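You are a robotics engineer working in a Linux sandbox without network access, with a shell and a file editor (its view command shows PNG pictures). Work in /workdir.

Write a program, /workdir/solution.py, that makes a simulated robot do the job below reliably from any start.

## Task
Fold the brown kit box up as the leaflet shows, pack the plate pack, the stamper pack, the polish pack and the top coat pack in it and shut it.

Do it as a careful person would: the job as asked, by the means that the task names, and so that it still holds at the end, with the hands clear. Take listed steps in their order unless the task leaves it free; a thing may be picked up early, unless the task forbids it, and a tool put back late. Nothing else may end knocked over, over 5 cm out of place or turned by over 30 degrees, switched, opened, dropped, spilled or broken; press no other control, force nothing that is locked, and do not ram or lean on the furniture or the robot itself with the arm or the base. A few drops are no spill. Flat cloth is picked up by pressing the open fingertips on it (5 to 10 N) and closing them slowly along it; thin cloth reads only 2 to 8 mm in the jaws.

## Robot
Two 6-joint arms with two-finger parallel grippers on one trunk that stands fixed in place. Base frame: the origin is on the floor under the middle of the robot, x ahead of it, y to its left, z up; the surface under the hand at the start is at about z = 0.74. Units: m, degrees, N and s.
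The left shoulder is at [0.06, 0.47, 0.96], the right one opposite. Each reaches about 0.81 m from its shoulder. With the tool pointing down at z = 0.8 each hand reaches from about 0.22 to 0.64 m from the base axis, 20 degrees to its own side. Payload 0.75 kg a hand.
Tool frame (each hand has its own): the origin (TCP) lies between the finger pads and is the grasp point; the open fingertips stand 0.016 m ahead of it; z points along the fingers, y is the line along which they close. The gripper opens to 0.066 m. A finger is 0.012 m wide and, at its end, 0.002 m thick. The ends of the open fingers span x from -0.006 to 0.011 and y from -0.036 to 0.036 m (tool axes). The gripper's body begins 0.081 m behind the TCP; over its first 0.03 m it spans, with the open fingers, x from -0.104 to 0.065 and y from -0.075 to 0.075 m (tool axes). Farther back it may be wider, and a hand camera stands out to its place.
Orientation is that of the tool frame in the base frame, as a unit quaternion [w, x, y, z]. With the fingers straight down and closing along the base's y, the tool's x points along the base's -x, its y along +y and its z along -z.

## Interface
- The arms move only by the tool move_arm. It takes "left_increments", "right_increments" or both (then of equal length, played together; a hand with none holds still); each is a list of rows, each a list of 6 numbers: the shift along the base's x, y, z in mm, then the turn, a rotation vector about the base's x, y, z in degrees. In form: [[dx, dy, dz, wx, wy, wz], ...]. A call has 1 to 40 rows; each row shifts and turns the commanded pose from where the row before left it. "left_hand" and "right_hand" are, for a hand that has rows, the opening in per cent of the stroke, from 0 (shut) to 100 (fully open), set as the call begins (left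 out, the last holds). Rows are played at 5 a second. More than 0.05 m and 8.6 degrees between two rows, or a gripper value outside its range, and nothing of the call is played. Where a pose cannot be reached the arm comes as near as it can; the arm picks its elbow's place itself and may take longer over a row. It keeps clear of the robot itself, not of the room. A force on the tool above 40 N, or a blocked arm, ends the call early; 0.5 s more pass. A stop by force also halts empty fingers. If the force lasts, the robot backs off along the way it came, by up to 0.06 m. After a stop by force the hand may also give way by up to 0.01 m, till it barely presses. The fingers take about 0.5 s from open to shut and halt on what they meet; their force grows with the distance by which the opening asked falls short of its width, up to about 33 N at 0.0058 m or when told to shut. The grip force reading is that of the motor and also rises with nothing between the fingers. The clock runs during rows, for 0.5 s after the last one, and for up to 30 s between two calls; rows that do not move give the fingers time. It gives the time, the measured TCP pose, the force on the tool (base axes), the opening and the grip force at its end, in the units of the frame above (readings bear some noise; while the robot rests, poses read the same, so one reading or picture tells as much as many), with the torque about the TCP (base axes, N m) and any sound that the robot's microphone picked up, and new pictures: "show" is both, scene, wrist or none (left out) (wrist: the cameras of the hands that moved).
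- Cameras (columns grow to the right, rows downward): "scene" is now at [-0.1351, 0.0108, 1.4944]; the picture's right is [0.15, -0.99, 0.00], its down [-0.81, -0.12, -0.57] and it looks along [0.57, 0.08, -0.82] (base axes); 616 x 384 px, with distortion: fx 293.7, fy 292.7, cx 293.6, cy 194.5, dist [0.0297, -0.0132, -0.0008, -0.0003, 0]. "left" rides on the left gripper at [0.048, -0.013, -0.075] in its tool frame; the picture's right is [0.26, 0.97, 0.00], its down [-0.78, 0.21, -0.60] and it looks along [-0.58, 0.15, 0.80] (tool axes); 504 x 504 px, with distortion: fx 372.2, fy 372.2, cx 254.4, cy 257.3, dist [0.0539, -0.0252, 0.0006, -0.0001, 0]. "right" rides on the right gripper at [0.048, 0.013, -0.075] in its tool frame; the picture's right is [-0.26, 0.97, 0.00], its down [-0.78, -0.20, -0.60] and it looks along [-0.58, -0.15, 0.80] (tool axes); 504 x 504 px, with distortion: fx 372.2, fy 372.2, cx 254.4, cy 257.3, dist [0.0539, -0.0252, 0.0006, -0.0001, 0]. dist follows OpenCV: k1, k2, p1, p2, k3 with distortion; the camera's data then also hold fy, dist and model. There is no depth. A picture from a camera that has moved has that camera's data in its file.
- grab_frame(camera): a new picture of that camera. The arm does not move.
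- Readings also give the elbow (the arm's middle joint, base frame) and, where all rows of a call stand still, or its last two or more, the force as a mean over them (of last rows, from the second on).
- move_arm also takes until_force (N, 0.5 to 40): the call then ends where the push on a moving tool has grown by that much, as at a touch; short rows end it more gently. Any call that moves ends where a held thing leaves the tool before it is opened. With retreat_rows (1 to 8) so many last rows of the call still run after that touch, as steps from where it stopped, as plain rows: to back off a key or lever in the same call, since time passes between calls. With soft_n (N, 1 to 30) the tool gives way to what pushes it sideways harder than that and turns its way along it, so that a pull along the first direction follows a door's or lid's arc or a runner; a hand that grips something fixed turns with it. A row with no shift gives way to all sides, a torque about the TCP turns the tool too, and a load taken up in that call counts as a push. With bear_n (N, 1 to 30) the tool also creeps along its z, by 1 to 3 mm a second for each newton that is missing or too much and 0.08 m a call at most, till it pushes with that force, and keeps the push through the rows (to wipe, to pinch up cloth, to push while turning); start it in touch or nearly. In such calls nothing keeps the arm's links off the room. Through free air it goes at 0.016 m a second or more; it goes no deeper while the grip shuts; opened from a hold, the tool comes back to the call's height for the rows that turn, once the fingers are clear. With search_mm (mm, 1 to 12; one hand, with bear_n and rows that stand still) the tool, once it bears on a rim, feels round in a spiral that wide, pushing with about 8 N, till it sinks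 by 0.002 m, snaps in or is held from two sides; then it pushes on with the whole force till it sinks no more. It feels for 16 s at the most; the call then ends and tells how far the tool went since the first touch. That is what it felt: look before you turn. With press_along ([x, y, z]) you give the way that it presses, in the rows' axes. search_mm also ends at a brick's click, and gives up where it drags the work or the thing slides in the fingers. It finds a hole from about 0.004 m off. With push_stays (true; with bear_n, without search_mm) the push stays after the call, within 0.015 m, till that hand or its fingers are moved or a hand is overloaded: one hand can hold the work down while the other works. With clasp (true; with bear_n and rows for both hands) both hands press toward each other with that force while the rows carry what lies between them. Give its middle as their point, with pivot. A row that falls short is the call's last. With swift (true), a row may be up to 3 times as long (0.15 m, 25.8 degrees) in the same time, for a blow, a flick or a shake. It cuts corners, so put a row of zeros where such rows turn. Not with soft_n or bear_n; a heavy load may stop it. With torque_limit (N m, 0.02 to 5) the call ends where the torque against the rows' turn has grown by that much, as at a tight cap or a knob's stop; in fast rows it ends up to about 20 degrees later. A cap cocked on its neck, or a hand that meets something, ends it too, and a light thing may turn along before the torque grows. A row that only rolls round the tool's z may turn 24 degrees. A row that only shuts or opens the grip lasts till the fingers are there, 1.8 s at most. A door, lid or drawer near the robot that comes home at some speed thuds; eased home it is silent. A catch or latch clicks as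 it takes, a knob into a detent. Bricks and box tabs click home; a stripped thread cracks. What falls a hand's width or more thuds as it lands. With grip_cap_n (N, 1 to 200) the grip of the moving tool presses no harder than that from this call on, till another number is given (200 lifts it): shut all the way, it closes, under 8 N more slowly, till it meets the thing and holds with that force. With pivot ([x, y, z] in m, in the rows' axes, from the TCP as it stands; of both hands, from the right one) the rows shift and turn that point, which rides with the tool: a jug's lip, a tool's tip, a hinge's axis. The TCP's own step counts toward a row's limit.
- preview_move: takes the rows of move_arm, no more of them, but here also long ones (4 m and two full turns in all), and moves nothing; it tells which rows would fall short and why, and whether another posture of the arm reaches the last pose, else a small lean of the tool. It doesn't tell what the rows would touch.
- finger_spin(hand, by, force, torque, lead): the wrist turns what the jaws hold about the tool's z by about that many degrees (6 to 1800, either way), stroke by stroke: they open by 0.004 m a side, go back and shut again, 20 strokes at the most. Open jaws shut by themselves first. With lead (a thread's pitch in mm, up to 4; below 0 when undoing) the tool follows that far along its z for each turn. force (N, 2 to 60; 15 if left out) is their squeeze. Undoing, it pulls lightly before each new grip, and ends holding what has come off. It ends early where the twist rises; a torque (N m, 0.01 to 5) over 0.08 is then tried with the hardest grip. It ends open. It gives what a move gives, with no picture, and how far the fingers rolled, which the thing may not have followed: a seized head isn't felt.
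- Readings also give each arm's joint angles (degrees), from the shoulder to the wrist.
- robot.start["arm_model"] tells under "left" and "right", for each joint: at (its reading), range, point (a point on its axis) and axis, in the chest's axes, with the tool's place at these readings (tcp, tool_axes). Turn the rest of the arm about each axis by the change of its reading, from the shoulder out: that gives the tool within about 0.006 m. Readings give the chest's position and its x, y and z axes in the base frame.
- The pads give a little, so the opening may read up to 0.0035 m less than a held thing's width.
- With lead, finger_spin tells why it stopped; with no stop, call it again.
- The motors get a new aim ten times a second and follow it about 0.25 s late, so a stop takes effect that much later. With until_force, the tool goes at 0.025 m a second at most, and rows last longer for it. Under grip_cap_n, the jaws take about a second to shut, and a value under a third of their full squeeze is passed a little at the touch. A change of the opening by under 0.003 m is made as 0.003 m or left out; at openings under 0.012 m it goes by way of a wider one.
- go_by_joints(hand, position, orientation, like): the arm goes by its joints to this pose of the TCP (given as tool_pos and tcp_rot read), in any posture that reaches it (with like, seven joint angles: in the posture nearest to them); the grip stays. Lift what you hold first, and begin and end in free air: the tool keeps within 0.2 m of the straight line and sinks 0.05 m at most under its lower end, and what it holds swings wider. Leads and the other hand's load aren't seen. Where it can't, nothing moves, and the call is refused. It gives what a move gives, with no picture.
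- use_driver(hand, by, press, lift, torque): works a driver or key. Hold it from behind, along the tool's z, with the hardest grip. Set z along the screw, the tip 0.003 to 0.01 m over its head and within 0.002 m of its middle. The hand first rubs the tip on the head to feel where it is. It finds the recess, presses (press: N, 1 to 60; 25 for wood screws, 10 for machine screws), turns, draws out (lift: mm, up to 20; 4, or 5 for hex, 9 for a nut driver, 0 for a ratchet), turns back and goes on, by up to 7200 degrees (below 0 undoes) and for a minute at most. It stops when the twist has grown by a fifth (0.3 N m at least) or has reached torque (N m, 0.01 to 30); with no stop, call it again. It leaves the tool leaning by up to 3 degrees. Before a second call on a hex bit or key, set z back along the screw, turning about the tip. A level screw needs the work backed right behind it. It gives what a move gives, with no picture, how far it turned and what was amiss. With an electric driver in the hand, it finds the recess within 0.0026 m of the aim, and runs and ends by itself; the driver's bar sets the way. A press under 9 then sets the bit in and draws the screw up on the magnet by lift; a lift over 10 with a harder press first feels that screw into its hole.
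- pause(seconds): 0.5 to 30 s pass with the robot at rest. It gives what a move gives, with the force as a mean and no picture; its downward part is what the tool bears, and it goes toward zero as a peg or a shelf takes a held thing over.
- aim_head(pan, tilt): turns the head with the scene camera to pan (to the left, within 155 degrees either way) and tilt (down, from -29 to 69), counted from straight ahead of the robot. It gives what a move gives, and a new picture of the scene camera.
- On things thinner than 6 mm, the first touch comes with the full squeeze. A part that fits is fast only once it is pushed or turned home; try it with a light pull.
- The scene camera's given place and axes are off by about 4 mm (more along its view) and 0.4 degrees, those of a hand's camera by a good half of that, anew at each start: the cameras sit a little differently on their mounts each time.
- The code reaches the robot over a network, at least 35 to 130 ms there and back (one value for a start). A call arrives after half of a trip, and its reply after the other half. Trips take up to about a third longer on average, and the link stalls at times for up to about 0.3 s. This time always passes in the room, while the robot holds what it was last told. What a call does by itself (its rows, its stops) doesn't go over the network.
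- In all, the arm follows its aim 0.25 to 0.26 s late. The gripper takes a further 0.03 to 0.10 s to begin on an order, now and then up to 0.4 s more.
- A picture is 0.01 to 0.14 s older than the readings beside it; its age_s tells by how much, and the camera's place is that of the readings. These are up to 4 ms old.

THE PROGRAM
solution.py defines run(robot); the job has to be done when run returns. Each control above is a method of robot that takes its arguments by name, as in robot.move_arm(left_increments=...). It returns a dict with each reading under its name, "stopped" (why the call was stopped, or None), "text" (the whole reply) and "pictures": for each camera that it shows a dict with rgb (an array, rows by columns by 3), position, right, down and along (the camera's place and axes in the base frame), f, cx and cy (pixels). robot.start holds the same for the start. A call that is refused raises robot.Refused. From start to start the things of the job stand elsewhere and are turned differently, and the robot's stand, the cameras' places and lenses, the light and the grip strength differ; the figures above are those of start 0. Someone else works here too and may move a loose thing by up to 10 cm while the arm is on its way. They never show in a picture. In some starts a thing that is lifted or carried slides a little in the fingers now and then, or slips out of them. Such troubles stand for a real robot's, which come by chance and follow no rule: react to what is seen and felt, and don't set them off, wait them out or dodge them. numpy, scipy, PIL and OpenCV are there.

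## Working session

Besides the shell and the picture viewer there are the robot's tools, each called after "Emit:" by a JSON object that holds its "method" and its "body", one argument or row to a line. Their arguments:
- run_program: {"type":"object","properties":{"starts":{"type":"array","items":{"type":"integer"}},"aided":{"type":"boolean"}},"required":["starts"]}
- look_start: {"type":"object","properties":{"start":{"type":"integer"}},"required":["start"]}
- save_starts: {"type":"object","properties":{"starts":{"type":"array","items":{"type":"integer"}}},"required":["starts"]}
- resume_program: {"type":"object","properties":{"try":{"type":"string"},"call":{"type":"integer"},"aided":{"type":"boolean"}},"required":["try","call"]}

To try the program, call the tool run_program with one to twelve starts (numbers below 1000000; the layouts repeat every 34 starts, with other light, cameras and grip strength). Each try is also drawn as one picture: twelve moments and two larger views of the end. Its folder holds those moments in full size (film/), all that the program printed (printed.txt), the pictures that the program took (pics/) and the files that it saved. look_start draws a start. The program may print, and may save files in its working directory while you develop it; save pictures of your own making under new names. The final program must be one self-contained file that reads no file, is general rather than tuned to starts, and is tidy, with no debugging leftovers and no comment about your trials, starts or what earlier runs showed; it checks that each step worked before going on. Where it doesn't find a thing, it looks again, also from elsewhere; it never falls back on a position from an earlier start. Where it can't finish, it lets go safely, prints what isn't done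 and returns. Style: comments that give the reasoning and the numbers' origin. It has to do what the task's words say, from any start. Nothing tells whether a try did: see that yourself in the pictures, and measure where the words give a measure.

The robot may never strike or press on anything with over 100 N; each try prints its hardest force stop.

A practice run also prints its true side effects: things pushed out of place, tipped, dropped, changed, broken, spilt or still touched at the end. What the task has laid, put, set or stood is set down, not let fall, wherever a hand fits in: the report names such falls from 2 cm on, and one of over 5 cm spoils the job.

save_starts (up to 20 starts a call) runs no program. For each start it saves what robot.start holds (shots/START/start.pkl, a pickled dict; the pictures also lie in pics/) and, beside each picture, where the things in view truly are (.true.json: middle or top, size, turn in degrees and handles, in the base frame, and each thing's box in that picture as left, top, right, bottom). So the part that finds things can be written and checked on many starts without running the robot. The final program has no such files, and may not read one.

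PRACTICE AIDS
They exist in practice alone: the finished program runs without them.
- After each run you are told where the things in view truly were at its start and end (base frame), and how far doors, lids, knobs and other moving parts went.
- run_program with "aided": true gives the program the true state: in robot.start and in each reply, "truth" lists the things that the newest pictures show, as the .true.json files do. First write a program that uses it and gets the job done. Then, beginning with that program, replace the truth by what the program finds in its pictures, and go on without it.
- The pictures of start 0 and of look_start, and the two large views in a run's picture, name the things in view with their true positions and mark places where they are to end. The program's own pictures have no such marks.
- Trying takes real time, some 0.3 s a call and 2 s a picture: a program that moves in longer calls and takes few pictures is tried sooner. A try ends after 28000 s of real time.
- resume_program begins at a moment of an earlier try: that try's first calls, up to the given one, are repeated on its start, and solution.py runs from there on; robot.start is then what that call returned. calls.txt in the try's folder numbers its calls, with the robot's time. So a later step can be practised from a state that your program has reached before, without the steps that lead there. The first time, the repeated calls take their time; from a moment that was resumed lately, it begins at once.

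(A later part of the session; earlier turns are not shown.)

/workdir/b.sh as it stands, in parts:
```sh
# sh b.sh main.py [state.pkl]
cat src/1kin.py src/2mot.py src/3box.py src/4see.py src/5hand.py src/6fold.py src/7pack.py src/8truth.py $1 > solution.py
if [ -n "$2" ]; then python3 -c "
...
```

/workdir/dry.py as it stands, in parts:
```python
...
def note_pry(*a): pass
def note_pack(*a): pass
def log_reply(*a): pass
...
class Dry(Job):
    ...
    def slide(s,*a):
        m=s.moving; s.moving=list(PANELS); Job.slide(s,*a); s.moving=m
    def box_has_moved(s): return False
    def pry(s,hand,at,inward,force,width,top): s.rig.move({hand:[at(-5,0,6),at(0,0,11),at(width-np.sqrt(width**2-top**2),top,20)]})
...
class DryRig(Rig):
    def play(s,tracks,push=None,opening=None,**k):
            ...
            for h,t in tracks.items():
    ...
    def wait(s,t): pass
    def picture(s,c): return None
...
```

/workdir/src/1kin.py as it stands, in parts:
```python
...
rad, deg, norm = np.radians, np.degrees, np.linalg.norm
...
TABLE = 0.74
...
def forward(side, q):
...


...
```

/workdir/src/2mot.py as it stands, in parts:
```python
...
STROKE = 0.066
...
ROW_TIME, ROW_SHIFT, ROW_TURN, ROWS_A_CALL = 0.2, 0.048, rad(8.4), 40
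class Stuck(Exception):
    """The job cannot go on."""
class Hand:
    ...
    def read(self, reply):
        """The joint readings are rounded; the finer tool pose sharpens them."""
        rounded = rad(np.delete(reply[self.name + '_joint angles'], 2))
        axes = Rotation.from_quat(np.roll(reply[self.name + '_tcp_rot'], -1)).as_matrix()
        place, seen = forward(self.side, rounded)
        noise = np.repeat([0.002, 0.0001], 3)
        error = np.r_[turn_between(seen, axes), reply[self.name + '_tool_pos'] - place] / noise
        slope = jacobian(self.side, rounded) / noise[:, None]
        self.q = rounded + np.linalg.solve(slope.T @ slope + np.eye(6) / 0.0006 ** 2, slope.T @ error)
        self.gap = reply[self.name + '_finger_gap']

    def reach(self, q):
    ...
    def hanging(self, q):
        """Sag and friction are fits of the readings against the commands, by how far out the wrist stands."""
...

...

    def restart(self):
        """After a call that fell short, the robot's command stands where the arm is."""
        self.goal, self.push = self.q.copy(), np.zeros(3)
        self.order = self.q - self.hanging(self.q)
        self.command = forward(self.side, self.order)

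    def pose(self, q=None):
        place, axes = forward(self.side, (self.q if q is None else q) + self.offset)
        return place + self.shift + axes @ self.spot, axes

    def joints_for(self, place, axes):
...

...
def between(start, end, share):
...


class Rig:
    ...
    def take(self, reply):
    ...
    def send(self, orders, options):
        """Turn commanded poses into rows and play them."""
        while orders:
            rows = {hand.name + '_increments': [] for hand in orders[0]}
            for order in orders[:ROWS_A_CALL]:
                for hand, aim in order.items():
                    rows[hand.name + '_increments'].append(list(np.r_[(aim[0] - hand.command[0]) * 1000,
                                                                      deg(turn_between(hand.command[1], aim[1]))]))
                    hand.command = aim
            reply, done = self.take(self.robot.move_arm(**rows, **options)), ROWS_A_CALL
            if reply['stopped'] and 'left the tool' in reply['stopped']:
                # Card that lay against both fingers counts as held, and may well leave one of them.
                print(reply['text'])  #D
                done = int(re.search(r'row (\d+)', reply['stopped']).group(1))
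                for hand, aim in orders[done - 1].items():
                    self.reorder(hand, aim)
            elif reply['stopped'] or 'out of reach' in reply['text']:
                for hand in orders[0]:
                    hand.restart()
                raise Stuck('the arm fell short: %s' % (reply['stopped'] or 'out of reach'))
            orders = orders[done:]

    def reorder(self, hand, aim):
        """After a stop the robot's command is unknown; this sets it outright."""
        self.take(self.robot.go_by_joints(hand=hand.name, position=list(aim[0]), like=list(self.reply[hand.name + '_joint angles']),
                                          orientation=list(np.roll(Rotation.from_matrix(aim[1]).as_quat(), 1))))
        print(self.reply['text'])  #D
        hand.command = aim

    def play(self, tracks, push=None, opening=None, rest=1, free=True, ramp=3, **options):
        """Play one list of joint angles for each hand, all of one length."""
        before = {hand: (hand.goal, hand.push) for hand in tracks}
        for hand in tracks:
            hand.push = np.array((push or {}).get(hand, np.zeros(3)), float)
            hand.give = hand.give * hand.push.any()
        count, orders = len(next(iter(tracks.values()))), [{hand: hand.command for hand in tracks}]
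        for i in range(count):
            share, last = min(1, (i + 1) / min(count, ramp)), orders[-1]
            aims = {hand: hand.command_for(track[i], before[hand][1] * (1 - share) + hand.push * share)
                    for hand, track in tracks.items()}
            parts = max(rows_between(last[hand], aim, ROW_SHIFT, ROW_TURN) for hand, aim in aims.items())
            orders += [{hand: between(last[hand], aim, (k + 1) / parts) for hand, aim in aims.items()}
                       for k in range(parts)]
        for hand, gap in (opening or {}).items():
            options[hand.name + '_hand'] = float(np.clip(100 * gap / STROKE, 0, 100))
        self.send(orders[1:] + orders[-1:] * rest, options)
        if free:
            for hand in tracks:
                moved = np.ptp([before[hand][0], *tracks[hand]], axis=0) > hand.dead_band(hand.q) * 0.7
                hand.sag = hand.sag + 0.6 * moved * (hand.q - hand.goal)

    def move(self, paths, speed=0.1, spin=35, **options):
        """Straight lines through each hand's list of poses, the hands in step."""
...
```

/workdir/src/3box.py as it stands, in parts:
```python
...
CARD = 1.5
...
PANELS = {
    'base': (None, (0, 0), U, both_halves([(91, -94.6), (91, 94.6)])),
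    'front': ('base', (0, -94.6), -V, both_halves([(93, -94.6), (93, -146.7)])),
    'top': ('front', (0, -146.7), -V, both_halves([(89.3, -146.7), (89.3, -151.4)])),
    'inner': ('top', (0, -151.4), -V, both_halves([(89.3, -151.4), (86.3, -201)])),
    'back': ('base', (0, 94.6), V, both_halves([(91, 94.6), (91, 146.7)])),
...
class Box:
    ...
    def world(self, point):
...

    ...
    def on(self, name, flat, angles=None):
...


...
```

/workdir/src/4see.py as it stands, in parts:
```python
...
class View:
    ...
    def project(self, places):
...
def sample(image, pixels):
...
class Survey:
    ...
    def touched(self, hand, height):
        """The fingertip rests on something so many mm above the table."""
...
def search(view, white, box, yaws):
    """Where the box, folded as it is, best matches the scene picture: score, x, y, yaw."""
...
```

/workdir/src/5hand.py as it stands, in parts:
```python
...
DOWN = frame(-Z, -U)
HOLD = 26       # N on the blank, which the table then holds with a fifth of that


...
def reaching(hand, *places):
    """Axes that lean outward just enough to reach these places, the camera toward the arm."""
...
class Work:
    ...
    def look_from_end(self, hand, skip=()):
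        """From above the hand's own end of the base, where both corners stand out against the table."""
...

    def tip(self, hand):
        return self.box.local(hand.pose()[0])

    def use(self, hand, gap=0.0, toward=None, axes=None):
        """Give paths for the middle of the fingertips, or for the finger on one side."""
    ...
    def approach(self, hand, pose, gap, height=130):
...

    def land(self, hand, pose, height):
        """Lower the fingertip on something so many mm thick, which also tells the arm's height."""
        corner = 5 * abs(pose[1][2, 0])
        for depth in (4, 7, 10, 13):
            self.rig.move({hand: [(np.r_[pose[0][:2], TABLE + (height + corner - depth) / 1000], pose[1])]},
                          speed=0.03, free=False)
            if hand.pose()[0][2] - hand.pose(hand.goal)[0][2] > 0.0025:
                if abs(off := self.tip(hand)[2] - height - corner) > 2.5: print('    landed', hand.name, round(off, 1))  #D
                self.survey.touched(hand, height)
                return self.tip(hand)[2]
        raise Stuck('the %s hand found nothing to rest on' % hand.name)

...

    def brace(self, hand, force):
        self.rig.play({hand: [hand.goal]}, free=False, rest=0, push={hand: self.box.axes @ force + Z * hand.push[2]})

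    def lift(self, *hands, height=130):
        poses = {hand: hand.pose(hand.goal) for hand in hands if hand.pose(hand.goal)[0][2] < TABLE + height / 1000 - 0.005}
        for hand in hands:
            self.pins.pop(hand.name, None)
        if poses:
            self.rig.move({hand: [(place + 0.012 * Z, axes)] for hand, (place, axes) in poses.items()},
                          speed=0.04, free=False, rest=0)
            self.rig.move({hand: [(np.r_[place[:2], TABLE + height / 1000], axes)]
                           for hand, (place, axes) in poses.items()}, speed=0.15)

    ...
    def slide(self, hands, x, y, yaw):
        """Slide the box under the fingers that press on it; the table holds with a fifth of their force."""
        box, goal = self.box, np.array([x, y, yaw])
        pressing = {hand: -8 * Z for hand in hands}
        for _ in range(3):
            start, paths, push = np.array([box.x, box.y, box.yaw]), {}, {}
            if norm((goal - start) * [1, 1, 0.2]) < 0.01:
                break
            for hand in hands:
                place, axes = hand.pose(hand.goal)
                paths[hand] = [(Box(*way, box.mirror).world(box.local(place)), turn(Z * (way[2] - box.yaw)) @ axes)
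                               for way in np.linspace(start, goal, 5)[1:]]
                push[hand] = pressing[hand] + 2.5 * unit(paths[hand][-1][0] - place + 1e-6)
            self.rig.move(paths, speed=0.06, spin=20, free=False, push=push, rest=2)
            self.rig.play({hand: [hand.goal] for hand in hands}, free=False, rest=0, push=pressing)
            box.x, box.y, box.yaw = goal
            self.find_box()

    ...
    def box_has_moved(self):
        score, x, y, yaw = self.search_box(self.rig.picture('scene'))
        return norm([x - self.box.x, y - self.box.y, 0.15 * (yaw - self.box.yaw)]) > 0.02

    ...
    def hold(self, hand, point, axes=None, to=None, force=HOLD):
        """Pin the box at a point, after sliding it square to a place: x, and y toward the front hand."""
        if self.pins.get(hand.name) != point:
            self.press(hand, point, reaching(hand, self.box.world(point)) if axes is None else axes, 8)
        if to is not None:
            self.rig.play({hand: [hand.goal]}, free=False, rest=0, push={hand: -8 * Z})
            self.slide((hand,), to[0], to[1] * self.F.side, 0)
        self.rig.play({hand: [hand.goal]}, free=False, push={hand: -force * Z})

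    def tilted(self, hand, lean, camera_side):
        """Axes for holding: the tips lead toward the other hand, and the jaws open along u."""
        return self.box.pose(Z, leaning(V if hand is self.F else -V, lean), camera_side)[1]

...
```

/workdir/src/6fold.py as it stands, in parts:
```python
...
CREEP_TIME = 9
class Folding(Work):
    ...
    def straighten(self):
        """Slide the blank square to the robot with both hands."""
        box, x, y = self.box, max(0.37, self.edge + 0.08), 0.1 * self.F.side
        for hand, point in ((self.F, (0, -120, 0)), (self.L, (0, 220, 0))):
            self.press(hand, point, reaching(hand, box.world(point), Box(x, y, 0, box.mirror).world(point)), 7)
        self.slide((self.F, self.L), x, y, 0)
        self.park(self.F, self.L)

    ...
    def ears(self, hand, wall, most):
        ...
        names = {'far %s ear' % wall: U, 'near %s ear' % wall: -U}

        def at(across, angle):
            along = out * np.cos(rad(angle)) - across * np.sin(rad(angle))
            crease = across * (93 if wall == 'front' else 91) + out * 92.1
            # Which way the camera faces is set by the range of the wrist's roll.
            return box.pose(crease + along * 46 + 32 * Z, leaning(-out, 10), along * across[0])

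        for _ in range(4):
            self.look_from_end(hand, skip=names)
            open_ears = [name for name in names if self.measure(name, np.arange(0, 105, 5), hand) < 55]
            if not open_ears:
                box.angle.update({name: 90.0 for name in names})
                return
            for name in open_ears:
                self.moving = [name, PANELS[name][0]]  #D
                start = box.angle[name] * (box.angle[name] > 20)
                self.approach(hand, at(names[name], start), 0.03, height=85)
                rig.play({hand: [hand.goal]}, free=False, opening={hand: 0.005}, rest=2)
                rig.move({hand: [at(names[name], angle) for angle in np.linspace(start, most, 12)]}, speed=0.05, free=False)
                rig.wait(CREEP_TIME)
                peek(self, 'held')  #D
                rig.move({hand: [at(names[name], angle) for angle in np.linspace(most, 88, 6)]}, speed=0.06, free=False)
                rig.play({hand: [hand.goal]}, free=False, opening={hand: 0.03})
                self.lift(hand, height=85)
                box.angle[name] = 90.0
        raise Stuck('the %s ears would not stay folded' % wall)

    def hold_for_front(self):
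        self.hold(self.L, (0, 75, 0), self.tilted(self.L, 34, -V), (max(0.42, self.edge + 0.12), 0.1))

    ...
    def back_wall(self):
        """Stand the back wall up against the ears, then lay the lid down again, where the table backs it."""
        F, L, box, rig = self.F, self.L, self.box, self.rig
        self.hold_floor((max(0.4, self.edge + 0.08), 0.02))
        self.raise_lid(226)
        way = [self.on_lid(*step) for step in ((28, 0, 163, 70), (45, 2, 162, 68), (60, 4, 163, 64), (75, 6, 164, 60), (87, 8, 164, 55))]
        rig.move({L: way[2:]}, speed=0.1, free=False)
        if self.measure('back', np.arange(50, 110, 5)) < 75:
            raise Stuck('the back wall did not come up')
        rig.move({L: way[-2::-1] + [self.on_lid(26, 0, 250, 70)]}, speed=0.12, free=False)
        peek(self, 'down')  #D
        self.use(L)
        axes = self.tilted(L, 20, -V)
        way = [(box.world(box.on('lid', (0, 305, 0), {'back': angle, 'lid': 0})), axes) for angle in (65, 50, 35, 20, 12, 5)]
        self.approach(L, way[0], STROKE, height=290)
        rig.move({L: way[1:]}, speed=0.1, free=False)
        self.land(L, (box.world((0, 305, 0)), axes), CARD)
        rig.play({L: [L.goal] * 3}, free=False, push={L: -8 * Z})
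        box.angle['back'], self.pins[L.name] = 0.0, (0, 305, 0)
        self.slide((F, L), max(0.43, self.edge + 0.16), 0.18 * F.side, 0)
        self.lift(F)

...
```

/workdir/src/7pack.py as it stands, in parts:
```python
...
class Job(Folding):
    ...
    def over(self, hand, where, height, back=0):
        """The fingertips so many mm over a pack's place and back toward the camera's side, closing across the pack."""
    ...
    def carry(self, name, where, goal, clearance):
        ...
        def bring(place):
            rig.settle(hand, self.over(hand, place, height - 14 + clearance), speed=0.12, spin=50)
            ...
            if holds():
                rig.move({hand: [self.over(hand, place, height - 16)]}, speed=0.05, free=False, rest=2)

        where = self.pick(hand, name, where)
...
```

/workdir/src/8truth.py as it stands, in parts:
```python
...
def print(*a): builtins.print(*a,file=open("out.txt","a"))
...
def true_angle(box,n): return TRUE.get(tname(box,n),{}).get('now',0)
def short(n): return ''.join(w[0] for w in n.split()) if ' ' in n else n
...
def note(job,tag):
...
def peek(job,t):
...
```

View /workdir/v/a.png

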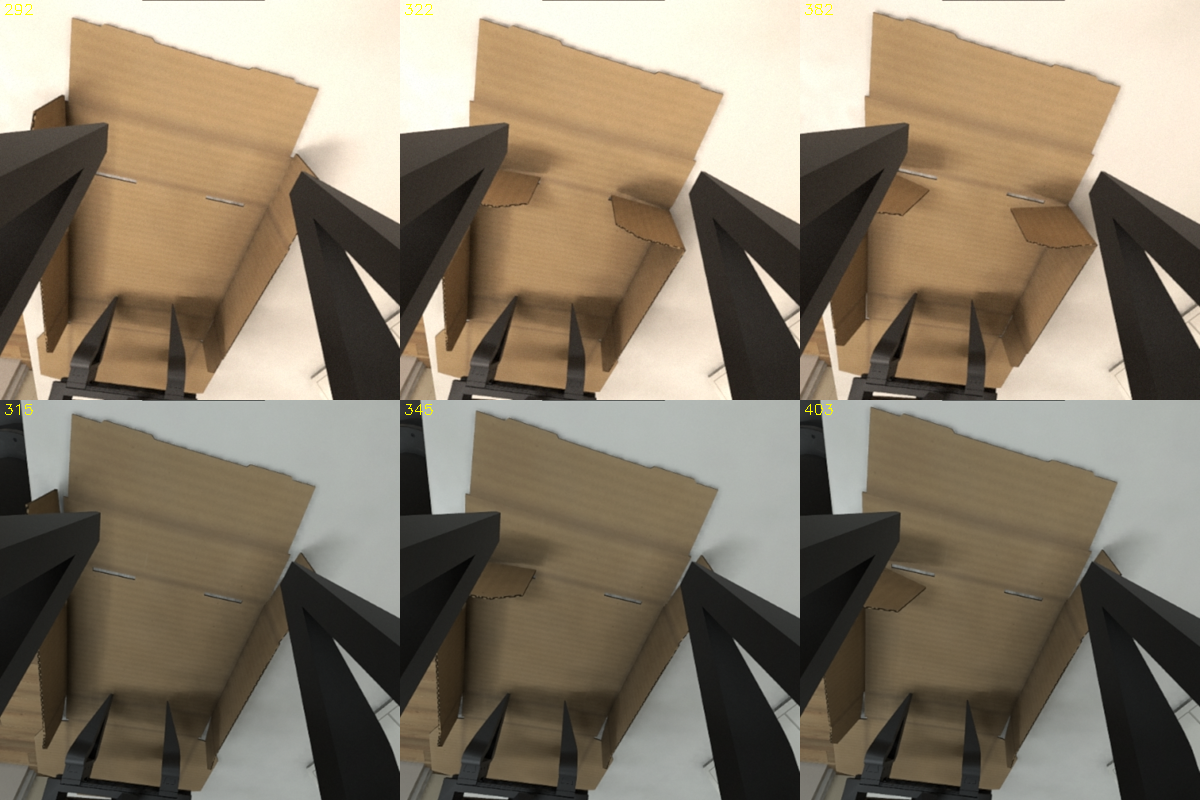

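```bash
cd /workdir
python3 - <<'E'
s=open('src/2mot.py').read()
s=s.replace("""        self.gap = reply[self.name + '_finger_gap']
""","""        self.gap, self.force = reply[self.name + '_finger_gap'], norm(reply[self.name + '_contact_force'])
""")
a=s.index("    def restart(self)"); b=s.index("    def pose(self, q=None)")
s=s[:a]+s[b:]
a=s.index("            reply, done = self.take("); b=s.index("    def play(self")
s=s[:a]+'''            reply, done = self.take(self.robot.move_arm(**rows, **options)), ROWS_A_CALL
            stopped = reply['stopped'] or ('out of reach' if 'out of reach' in reply['text'] else '')
            if 'left the tool' in stopped:
                # Card that lay against both fingers counts as held, and may well leave one of them.
                done = int(re.search(r'row (\\d+)', stopped).group(1))
                aims = {hand: orders[done - 1].get(hand, hand.command) for hand in self.hands.values()}
                self.rebase()
                self.send([{hand: between(hand.command, aim, share) for hand, aim in aims.items()} for share in (0.5, 1)], {})
            elif stopped:
                self.rebase()
                for hand in self.hands.values():
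                    hand.goal, hand.push = hand.q.copy(), np.zeros(3)
                raise Stuck('the arm fell short (%s)' % stopped)
            orders = orders[done:]

    def rebase(self):
        """After a stop the robot has changed both arms' commands; this sets them outright to where they stand."""
        for hand in self.hands.values():
            hand.command = place, axes = forward(hand.side, hand.q - hand.hanging(hand.q))
            self.take(self.robot.go_by_joints(hand=hand.name, position=list(place), like=list(self.reply[hand.name + '_joint angles']),
                                              orientation=list(np.roll(Rotation.from_matrix(axes).as_quat(), 1))))

'''+s[b:]
open('src/2mot.py','w').write(s)

s=open('src/5hand.py').read()
s=s.replace("HOLD = 26       # N on the blank, which the table then holds with a fifth of that","HOLD = 26       # N on the blank, which the table then holds with a fifth of that\nMOST_FORCE = 30  # N in the reading, which the joints' friction swells; the robot stops at 40")
a=s.index("    def land(self"); b=s.index("    def brace(")
s=s[:a]+'''    def feel_down(self, hand, pose, depths):
        """Step down by so many mm from a pose till the tool stays behind; whether it did."""
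        for depth in depths:
            self.rig.move({hand: [(pose[0] - depth / 1000 * Z, pose[1])]}, speed=0.03, free=False)
            if hand.pose()[0][2] - hand.pose(hand.goal)[0][2] > 0.0025:
                return True
        return False

    def land(self, hand, pose, height):
        """Lower the fingertip on something so many mm thick, which also tells the arm's height."""
        corner = 5 * abs(pose[1][2, 0])
        if not self.feel_down(hand, (np.r_[pose[0][:2], TABLE + (height + corner) / 1000], pose[1]), (3, 5.5, 8, 10.5, 13)):
            raise Stuck('the %s hand found nothing to rest on' % hand.name)
        if abs(off := self.tip(hand)[2] - height - corner) > 4: print('    landed', hand.name, round(off, 1))  #D
        self.survey.touched(hand, height)
        return self.tip(hand)[2]

    def bear(self, hand, force):
        """Press down with a force, in steps, and with less if the reading comes too near the robot's limit."""
        place, axes = hand.pose(hand.goal)
        level = hand.joints_for(np.r_[place[:2], max(place[2], hand.pose()[0][2] - 0.002)], axes)
        hand.goal = hand.goal if level is None else level
        for most in (min(force, 12), force)[:1 + (force > 12)]:
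            self.rig.play({hand: [hand.goal] * 2}, free=False,
                          push={hand: -Z * min(most, MOST_FORCE - hand.force - hand.push[2] + 8 * (most <= 12))})
        if hand.force > MOST_FORCE + 3: print('    bear', hand.name, hand.push[2], hand.force)  #D

    def press(self, hand, point, axes):
        """Set both open fingers on the card, so that it cannot turn under them."""
        place = self.box.world(point)
        self.use(hand)
        self.approach(hand, (place + 0.015 * Z, axes), STROKE)
        if self.box_has_moved():
            raise Stuck('the box has been moved')
        self.land(hand, (place, axes), max(CARD, point[2]))
        self.pins[hand.name] = point

'''+s[b:]
s=s.replace("""        pressing = {hand: -8 * Z for hand in hands}
        for _ in range(3):""","""        pressing = {hand: -8 * Z for hand in hands}
        for _ in range(3):""")
s=s.replace("""                break
            for hand in hands:
                place, axes = hand.pose(hand.goal)
""","""                break
            for hand in hands:
                self.bear(hand, 8)
                place, axes = hand.pose(hand.goal)
""")
s=s.replace("""0.15 * (yaw - self.box.yaw)]) > 0.02""","""0.15 * (yaw - self.box.yaw)]) > 0.028""")
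a=s.index("        if self.pins.get(hand.name) != point:"); b=s.index("    def tilted(")
s=s[:a]+'''        if self.pins.get(hand.name) != point:
            self.press(hand, point, reaching(hand, self.box.world(point)) if axes is None else axes)
        if to is not None:
            self.slide((hand,), to[0], to[1] * self.F.side, 0)
        self.bear(hand, force)

'''+s[b:]
s=s.replace('''    def tip(self, hand):''','''    def measure_ear(self, name, hand):
        """An ear stands against card, so it is told by its cut edge, which shows as a dark line. 0 if none shows."""
        view = self.survey.view(hand.name, self.rig.picture(hand.name))[0]
        outline = np.c_[PANELS[name][3], np.zeros(5)]
        edge = np.r_[np.linspace(outline[4], outline[3], 16)[2:], np.linspace(outline[3], outline[2], 8)[1:-1]]
        strip = edge + np.arange(-8, 8.1, 0.4)[:, None, None] * Z
        angles, depths = np.arange(50, 125, 1.5), []
        for angle in angles:
            profile = np.log(sample(view.level, view.project(self.box.world(self.box.on(name, strip, {name: angle})))))
            dips = np.minimum(profile[:-12], profile[12:]) - profile[6:-6]
            depths.append(np.clip(dips, -0.3, 0.5).mean(axis=1).max())
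        dump(self, name, view); note(self, 'ear %s %.0f/%.0f dip %.2f' % (short(name), angles[np.argmax(depths)], true_angle(self.box, name), max(depths)))  #D
        return angles[np.argmax(depths)] if max(depths) > 0.1 else 0.0

    def tip(self, hand):''')
open('src/5hand.py','w').write(s)

s=open('src/6fold.py').read()
s=s.replace("Box(x, y, 0, box.mirror).world(point)), 7)","Box(x, y, 0, box.mirror).world(point)))")
s=s.replace("""        rig.play({L: [L.goal] * 3}, free=False, push={L: -8 * Z})
        box.angle['back'], self""","""        box.angle['back'], self""")
a=s.index("        for _ in range(4):\n            self.look_from_end(hand, skip=names)"); b=s.index("    def hold_for_front")
s=s[:a]+'''        self.look_from_end(hand, skip=names)
        for name, across in names.items():
            self.moving = [name, PANELS[name][0]]  #D
            start = 0
            self.approach(hand, at(across, start), 0.03, height=85)
            rig.play({hand: [hand.goal]}, free=False, opening={hand: 0.005}, rest=2)
            rig.move({hand: [at(across, angle) for angle in np.linspace(start, most, 12)]}, speed=0.05, free=False)
            rig.wait(CREEP_TIME)
            peek(self, 'held')  #D
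            rig.move({hand: [at(across, angle) for angle in np.linspace(most, 96, 6)]}, speed=0.06, free=False)
            rig.play({hand: [hand.goal]}, free=False, opening={hand: 0.03})
            self.lift(hand, height=85)
            place, axes = at(across, 90)
            rig.move({hand: [(place + 0.06 * Z + axes[:, 0] * 0.015, axes)]}, opening={hand: STROKE}, rest=2)
            box.angle[name] = 90.0
            self.measure_ear(name, hand)

'''+s[b:]
open('src/6fold.py','w').write(s)

s=open('src/7pack.py').read()
s=s.replace("""                rig.move({hand: [self.over(hand, place, height - 16)]}, speed=0.05, free=False, rest=2)
""","""                # It may have slid down in the fingers, so the last 9 mm are felt for.
                self.feel_down(hand, self.over(hand, place, height - 14), np.arange(-9, 7, 3))
""")
open('src/7pack.py','w').write(s)
E
cat >> src/8truth.py <<'E'
def dump(job,name,view):
    v=copy.copy(view); v.rgb=v.rgb.astype(np.uint8); v.level=v.warmth=None
    pickle.dump((name,v.__dict__,job.box.__dict__,{n:true_angle(job.box,n) for n in job.box.angle},job.white),open('dump.pkl','ab'))
E
sed -i "s/^def note_pack(\*a): pass/def note_pack(*a): pass\ndef dump(*a): pass/; s/    def box_has_moved(s)/    def measure_ear(s,*a): return 90\n    def feel_down(s,hand,pose,d): s.rig.move({hand:[pose]}); return True\n    def box_has_moved(s)/" dry.py; python3 t5.py | cut -c1-300; sh b.sh src/9a.py
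```

```text
near_side: hands=28(fold_over/near_side) F:far side=10(bear/hold) F:far front ear=7(bear/hold) | front_wall: F:far front ear=11(seat_tabs/front_wall) | back_ears: hands=30(ears/back_ears) F:front=0(bear/hold) F:top=1(bear/hold) F:inner=1(press/hold) F:far front ear=8(press/hold) F:near front ear=8(p
near_side: hands=28(fold_over/near_side) F:far side=10(press/hold) F:far front ear=7(press/hold) | front_ears: JL=2(bear/slide) | front_wall: F:far front ear=11(seat_tabs/front_wall) | back_ears: hands=30(ears/back_ears) F:front=0(bear/hold) F:top=1(bear/hold) F:inner=1(press/hold) F:far front ear=8
```

```bash
cd /workdir && wc -l src/*.py && cat b.sh o.sh
```

```text
    91 src/1kin.py
   198 src/2mot.py
    79 src/3box.py
   322 src/4see.py
   319 src/5hand.py
   289 src/6fold.py
   196 src/7pack.py
    64 src/8truth.py
    15 src/9a.py
     4 src/9b.py
    21 src/9c.py
    38 src/9d.py
    43 src/e1.py
    46 src/e2.py
    52 src/e3.py
    53 src/e4.py
    21 src/e5.py
    32 src/kin0.py
    85 src/mot0.py
   234 src/old5hand.py
   170 src/old6fold.py
   264 src/old6fold2.py
    45 src/old7pack.py
    82 src/old8truth.py
    67 src/vis0.py
  2830 total
# sh b.sh main.py [state.pkl]
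cat src/1kin.py src/2mot.py src/3box.py src/4see.py src/5hand.py src/6fold.py src/7pack.py src/8truth.py $1 > solution.py
if [ -n "$2" ]; then python3 -c "
import pickle,base64,zlib,sys
b=open('$2','rb').read(); print('BLOB=',base64.b64encode(zlib.compress(b)),file=open('solution.py','a')); print('resume at call',pickle.loads(b)['calls'])"; fi
python3 -m py_compile solution.py
# sh o.sh [lines] : last lines of each try of the newest batch (folders newer than solution.py)
for d in $(find runs -mindepth 1 -maxdepth 1 -newer solution.py | sort); do echo "== $d $(wc -l < $d/out.txt)"; tail -${1:-200} $d/out.txt | cut -c1-170; grep -v '^$' $d/printed.txt | tail -3 | cut -c1-200; done
```

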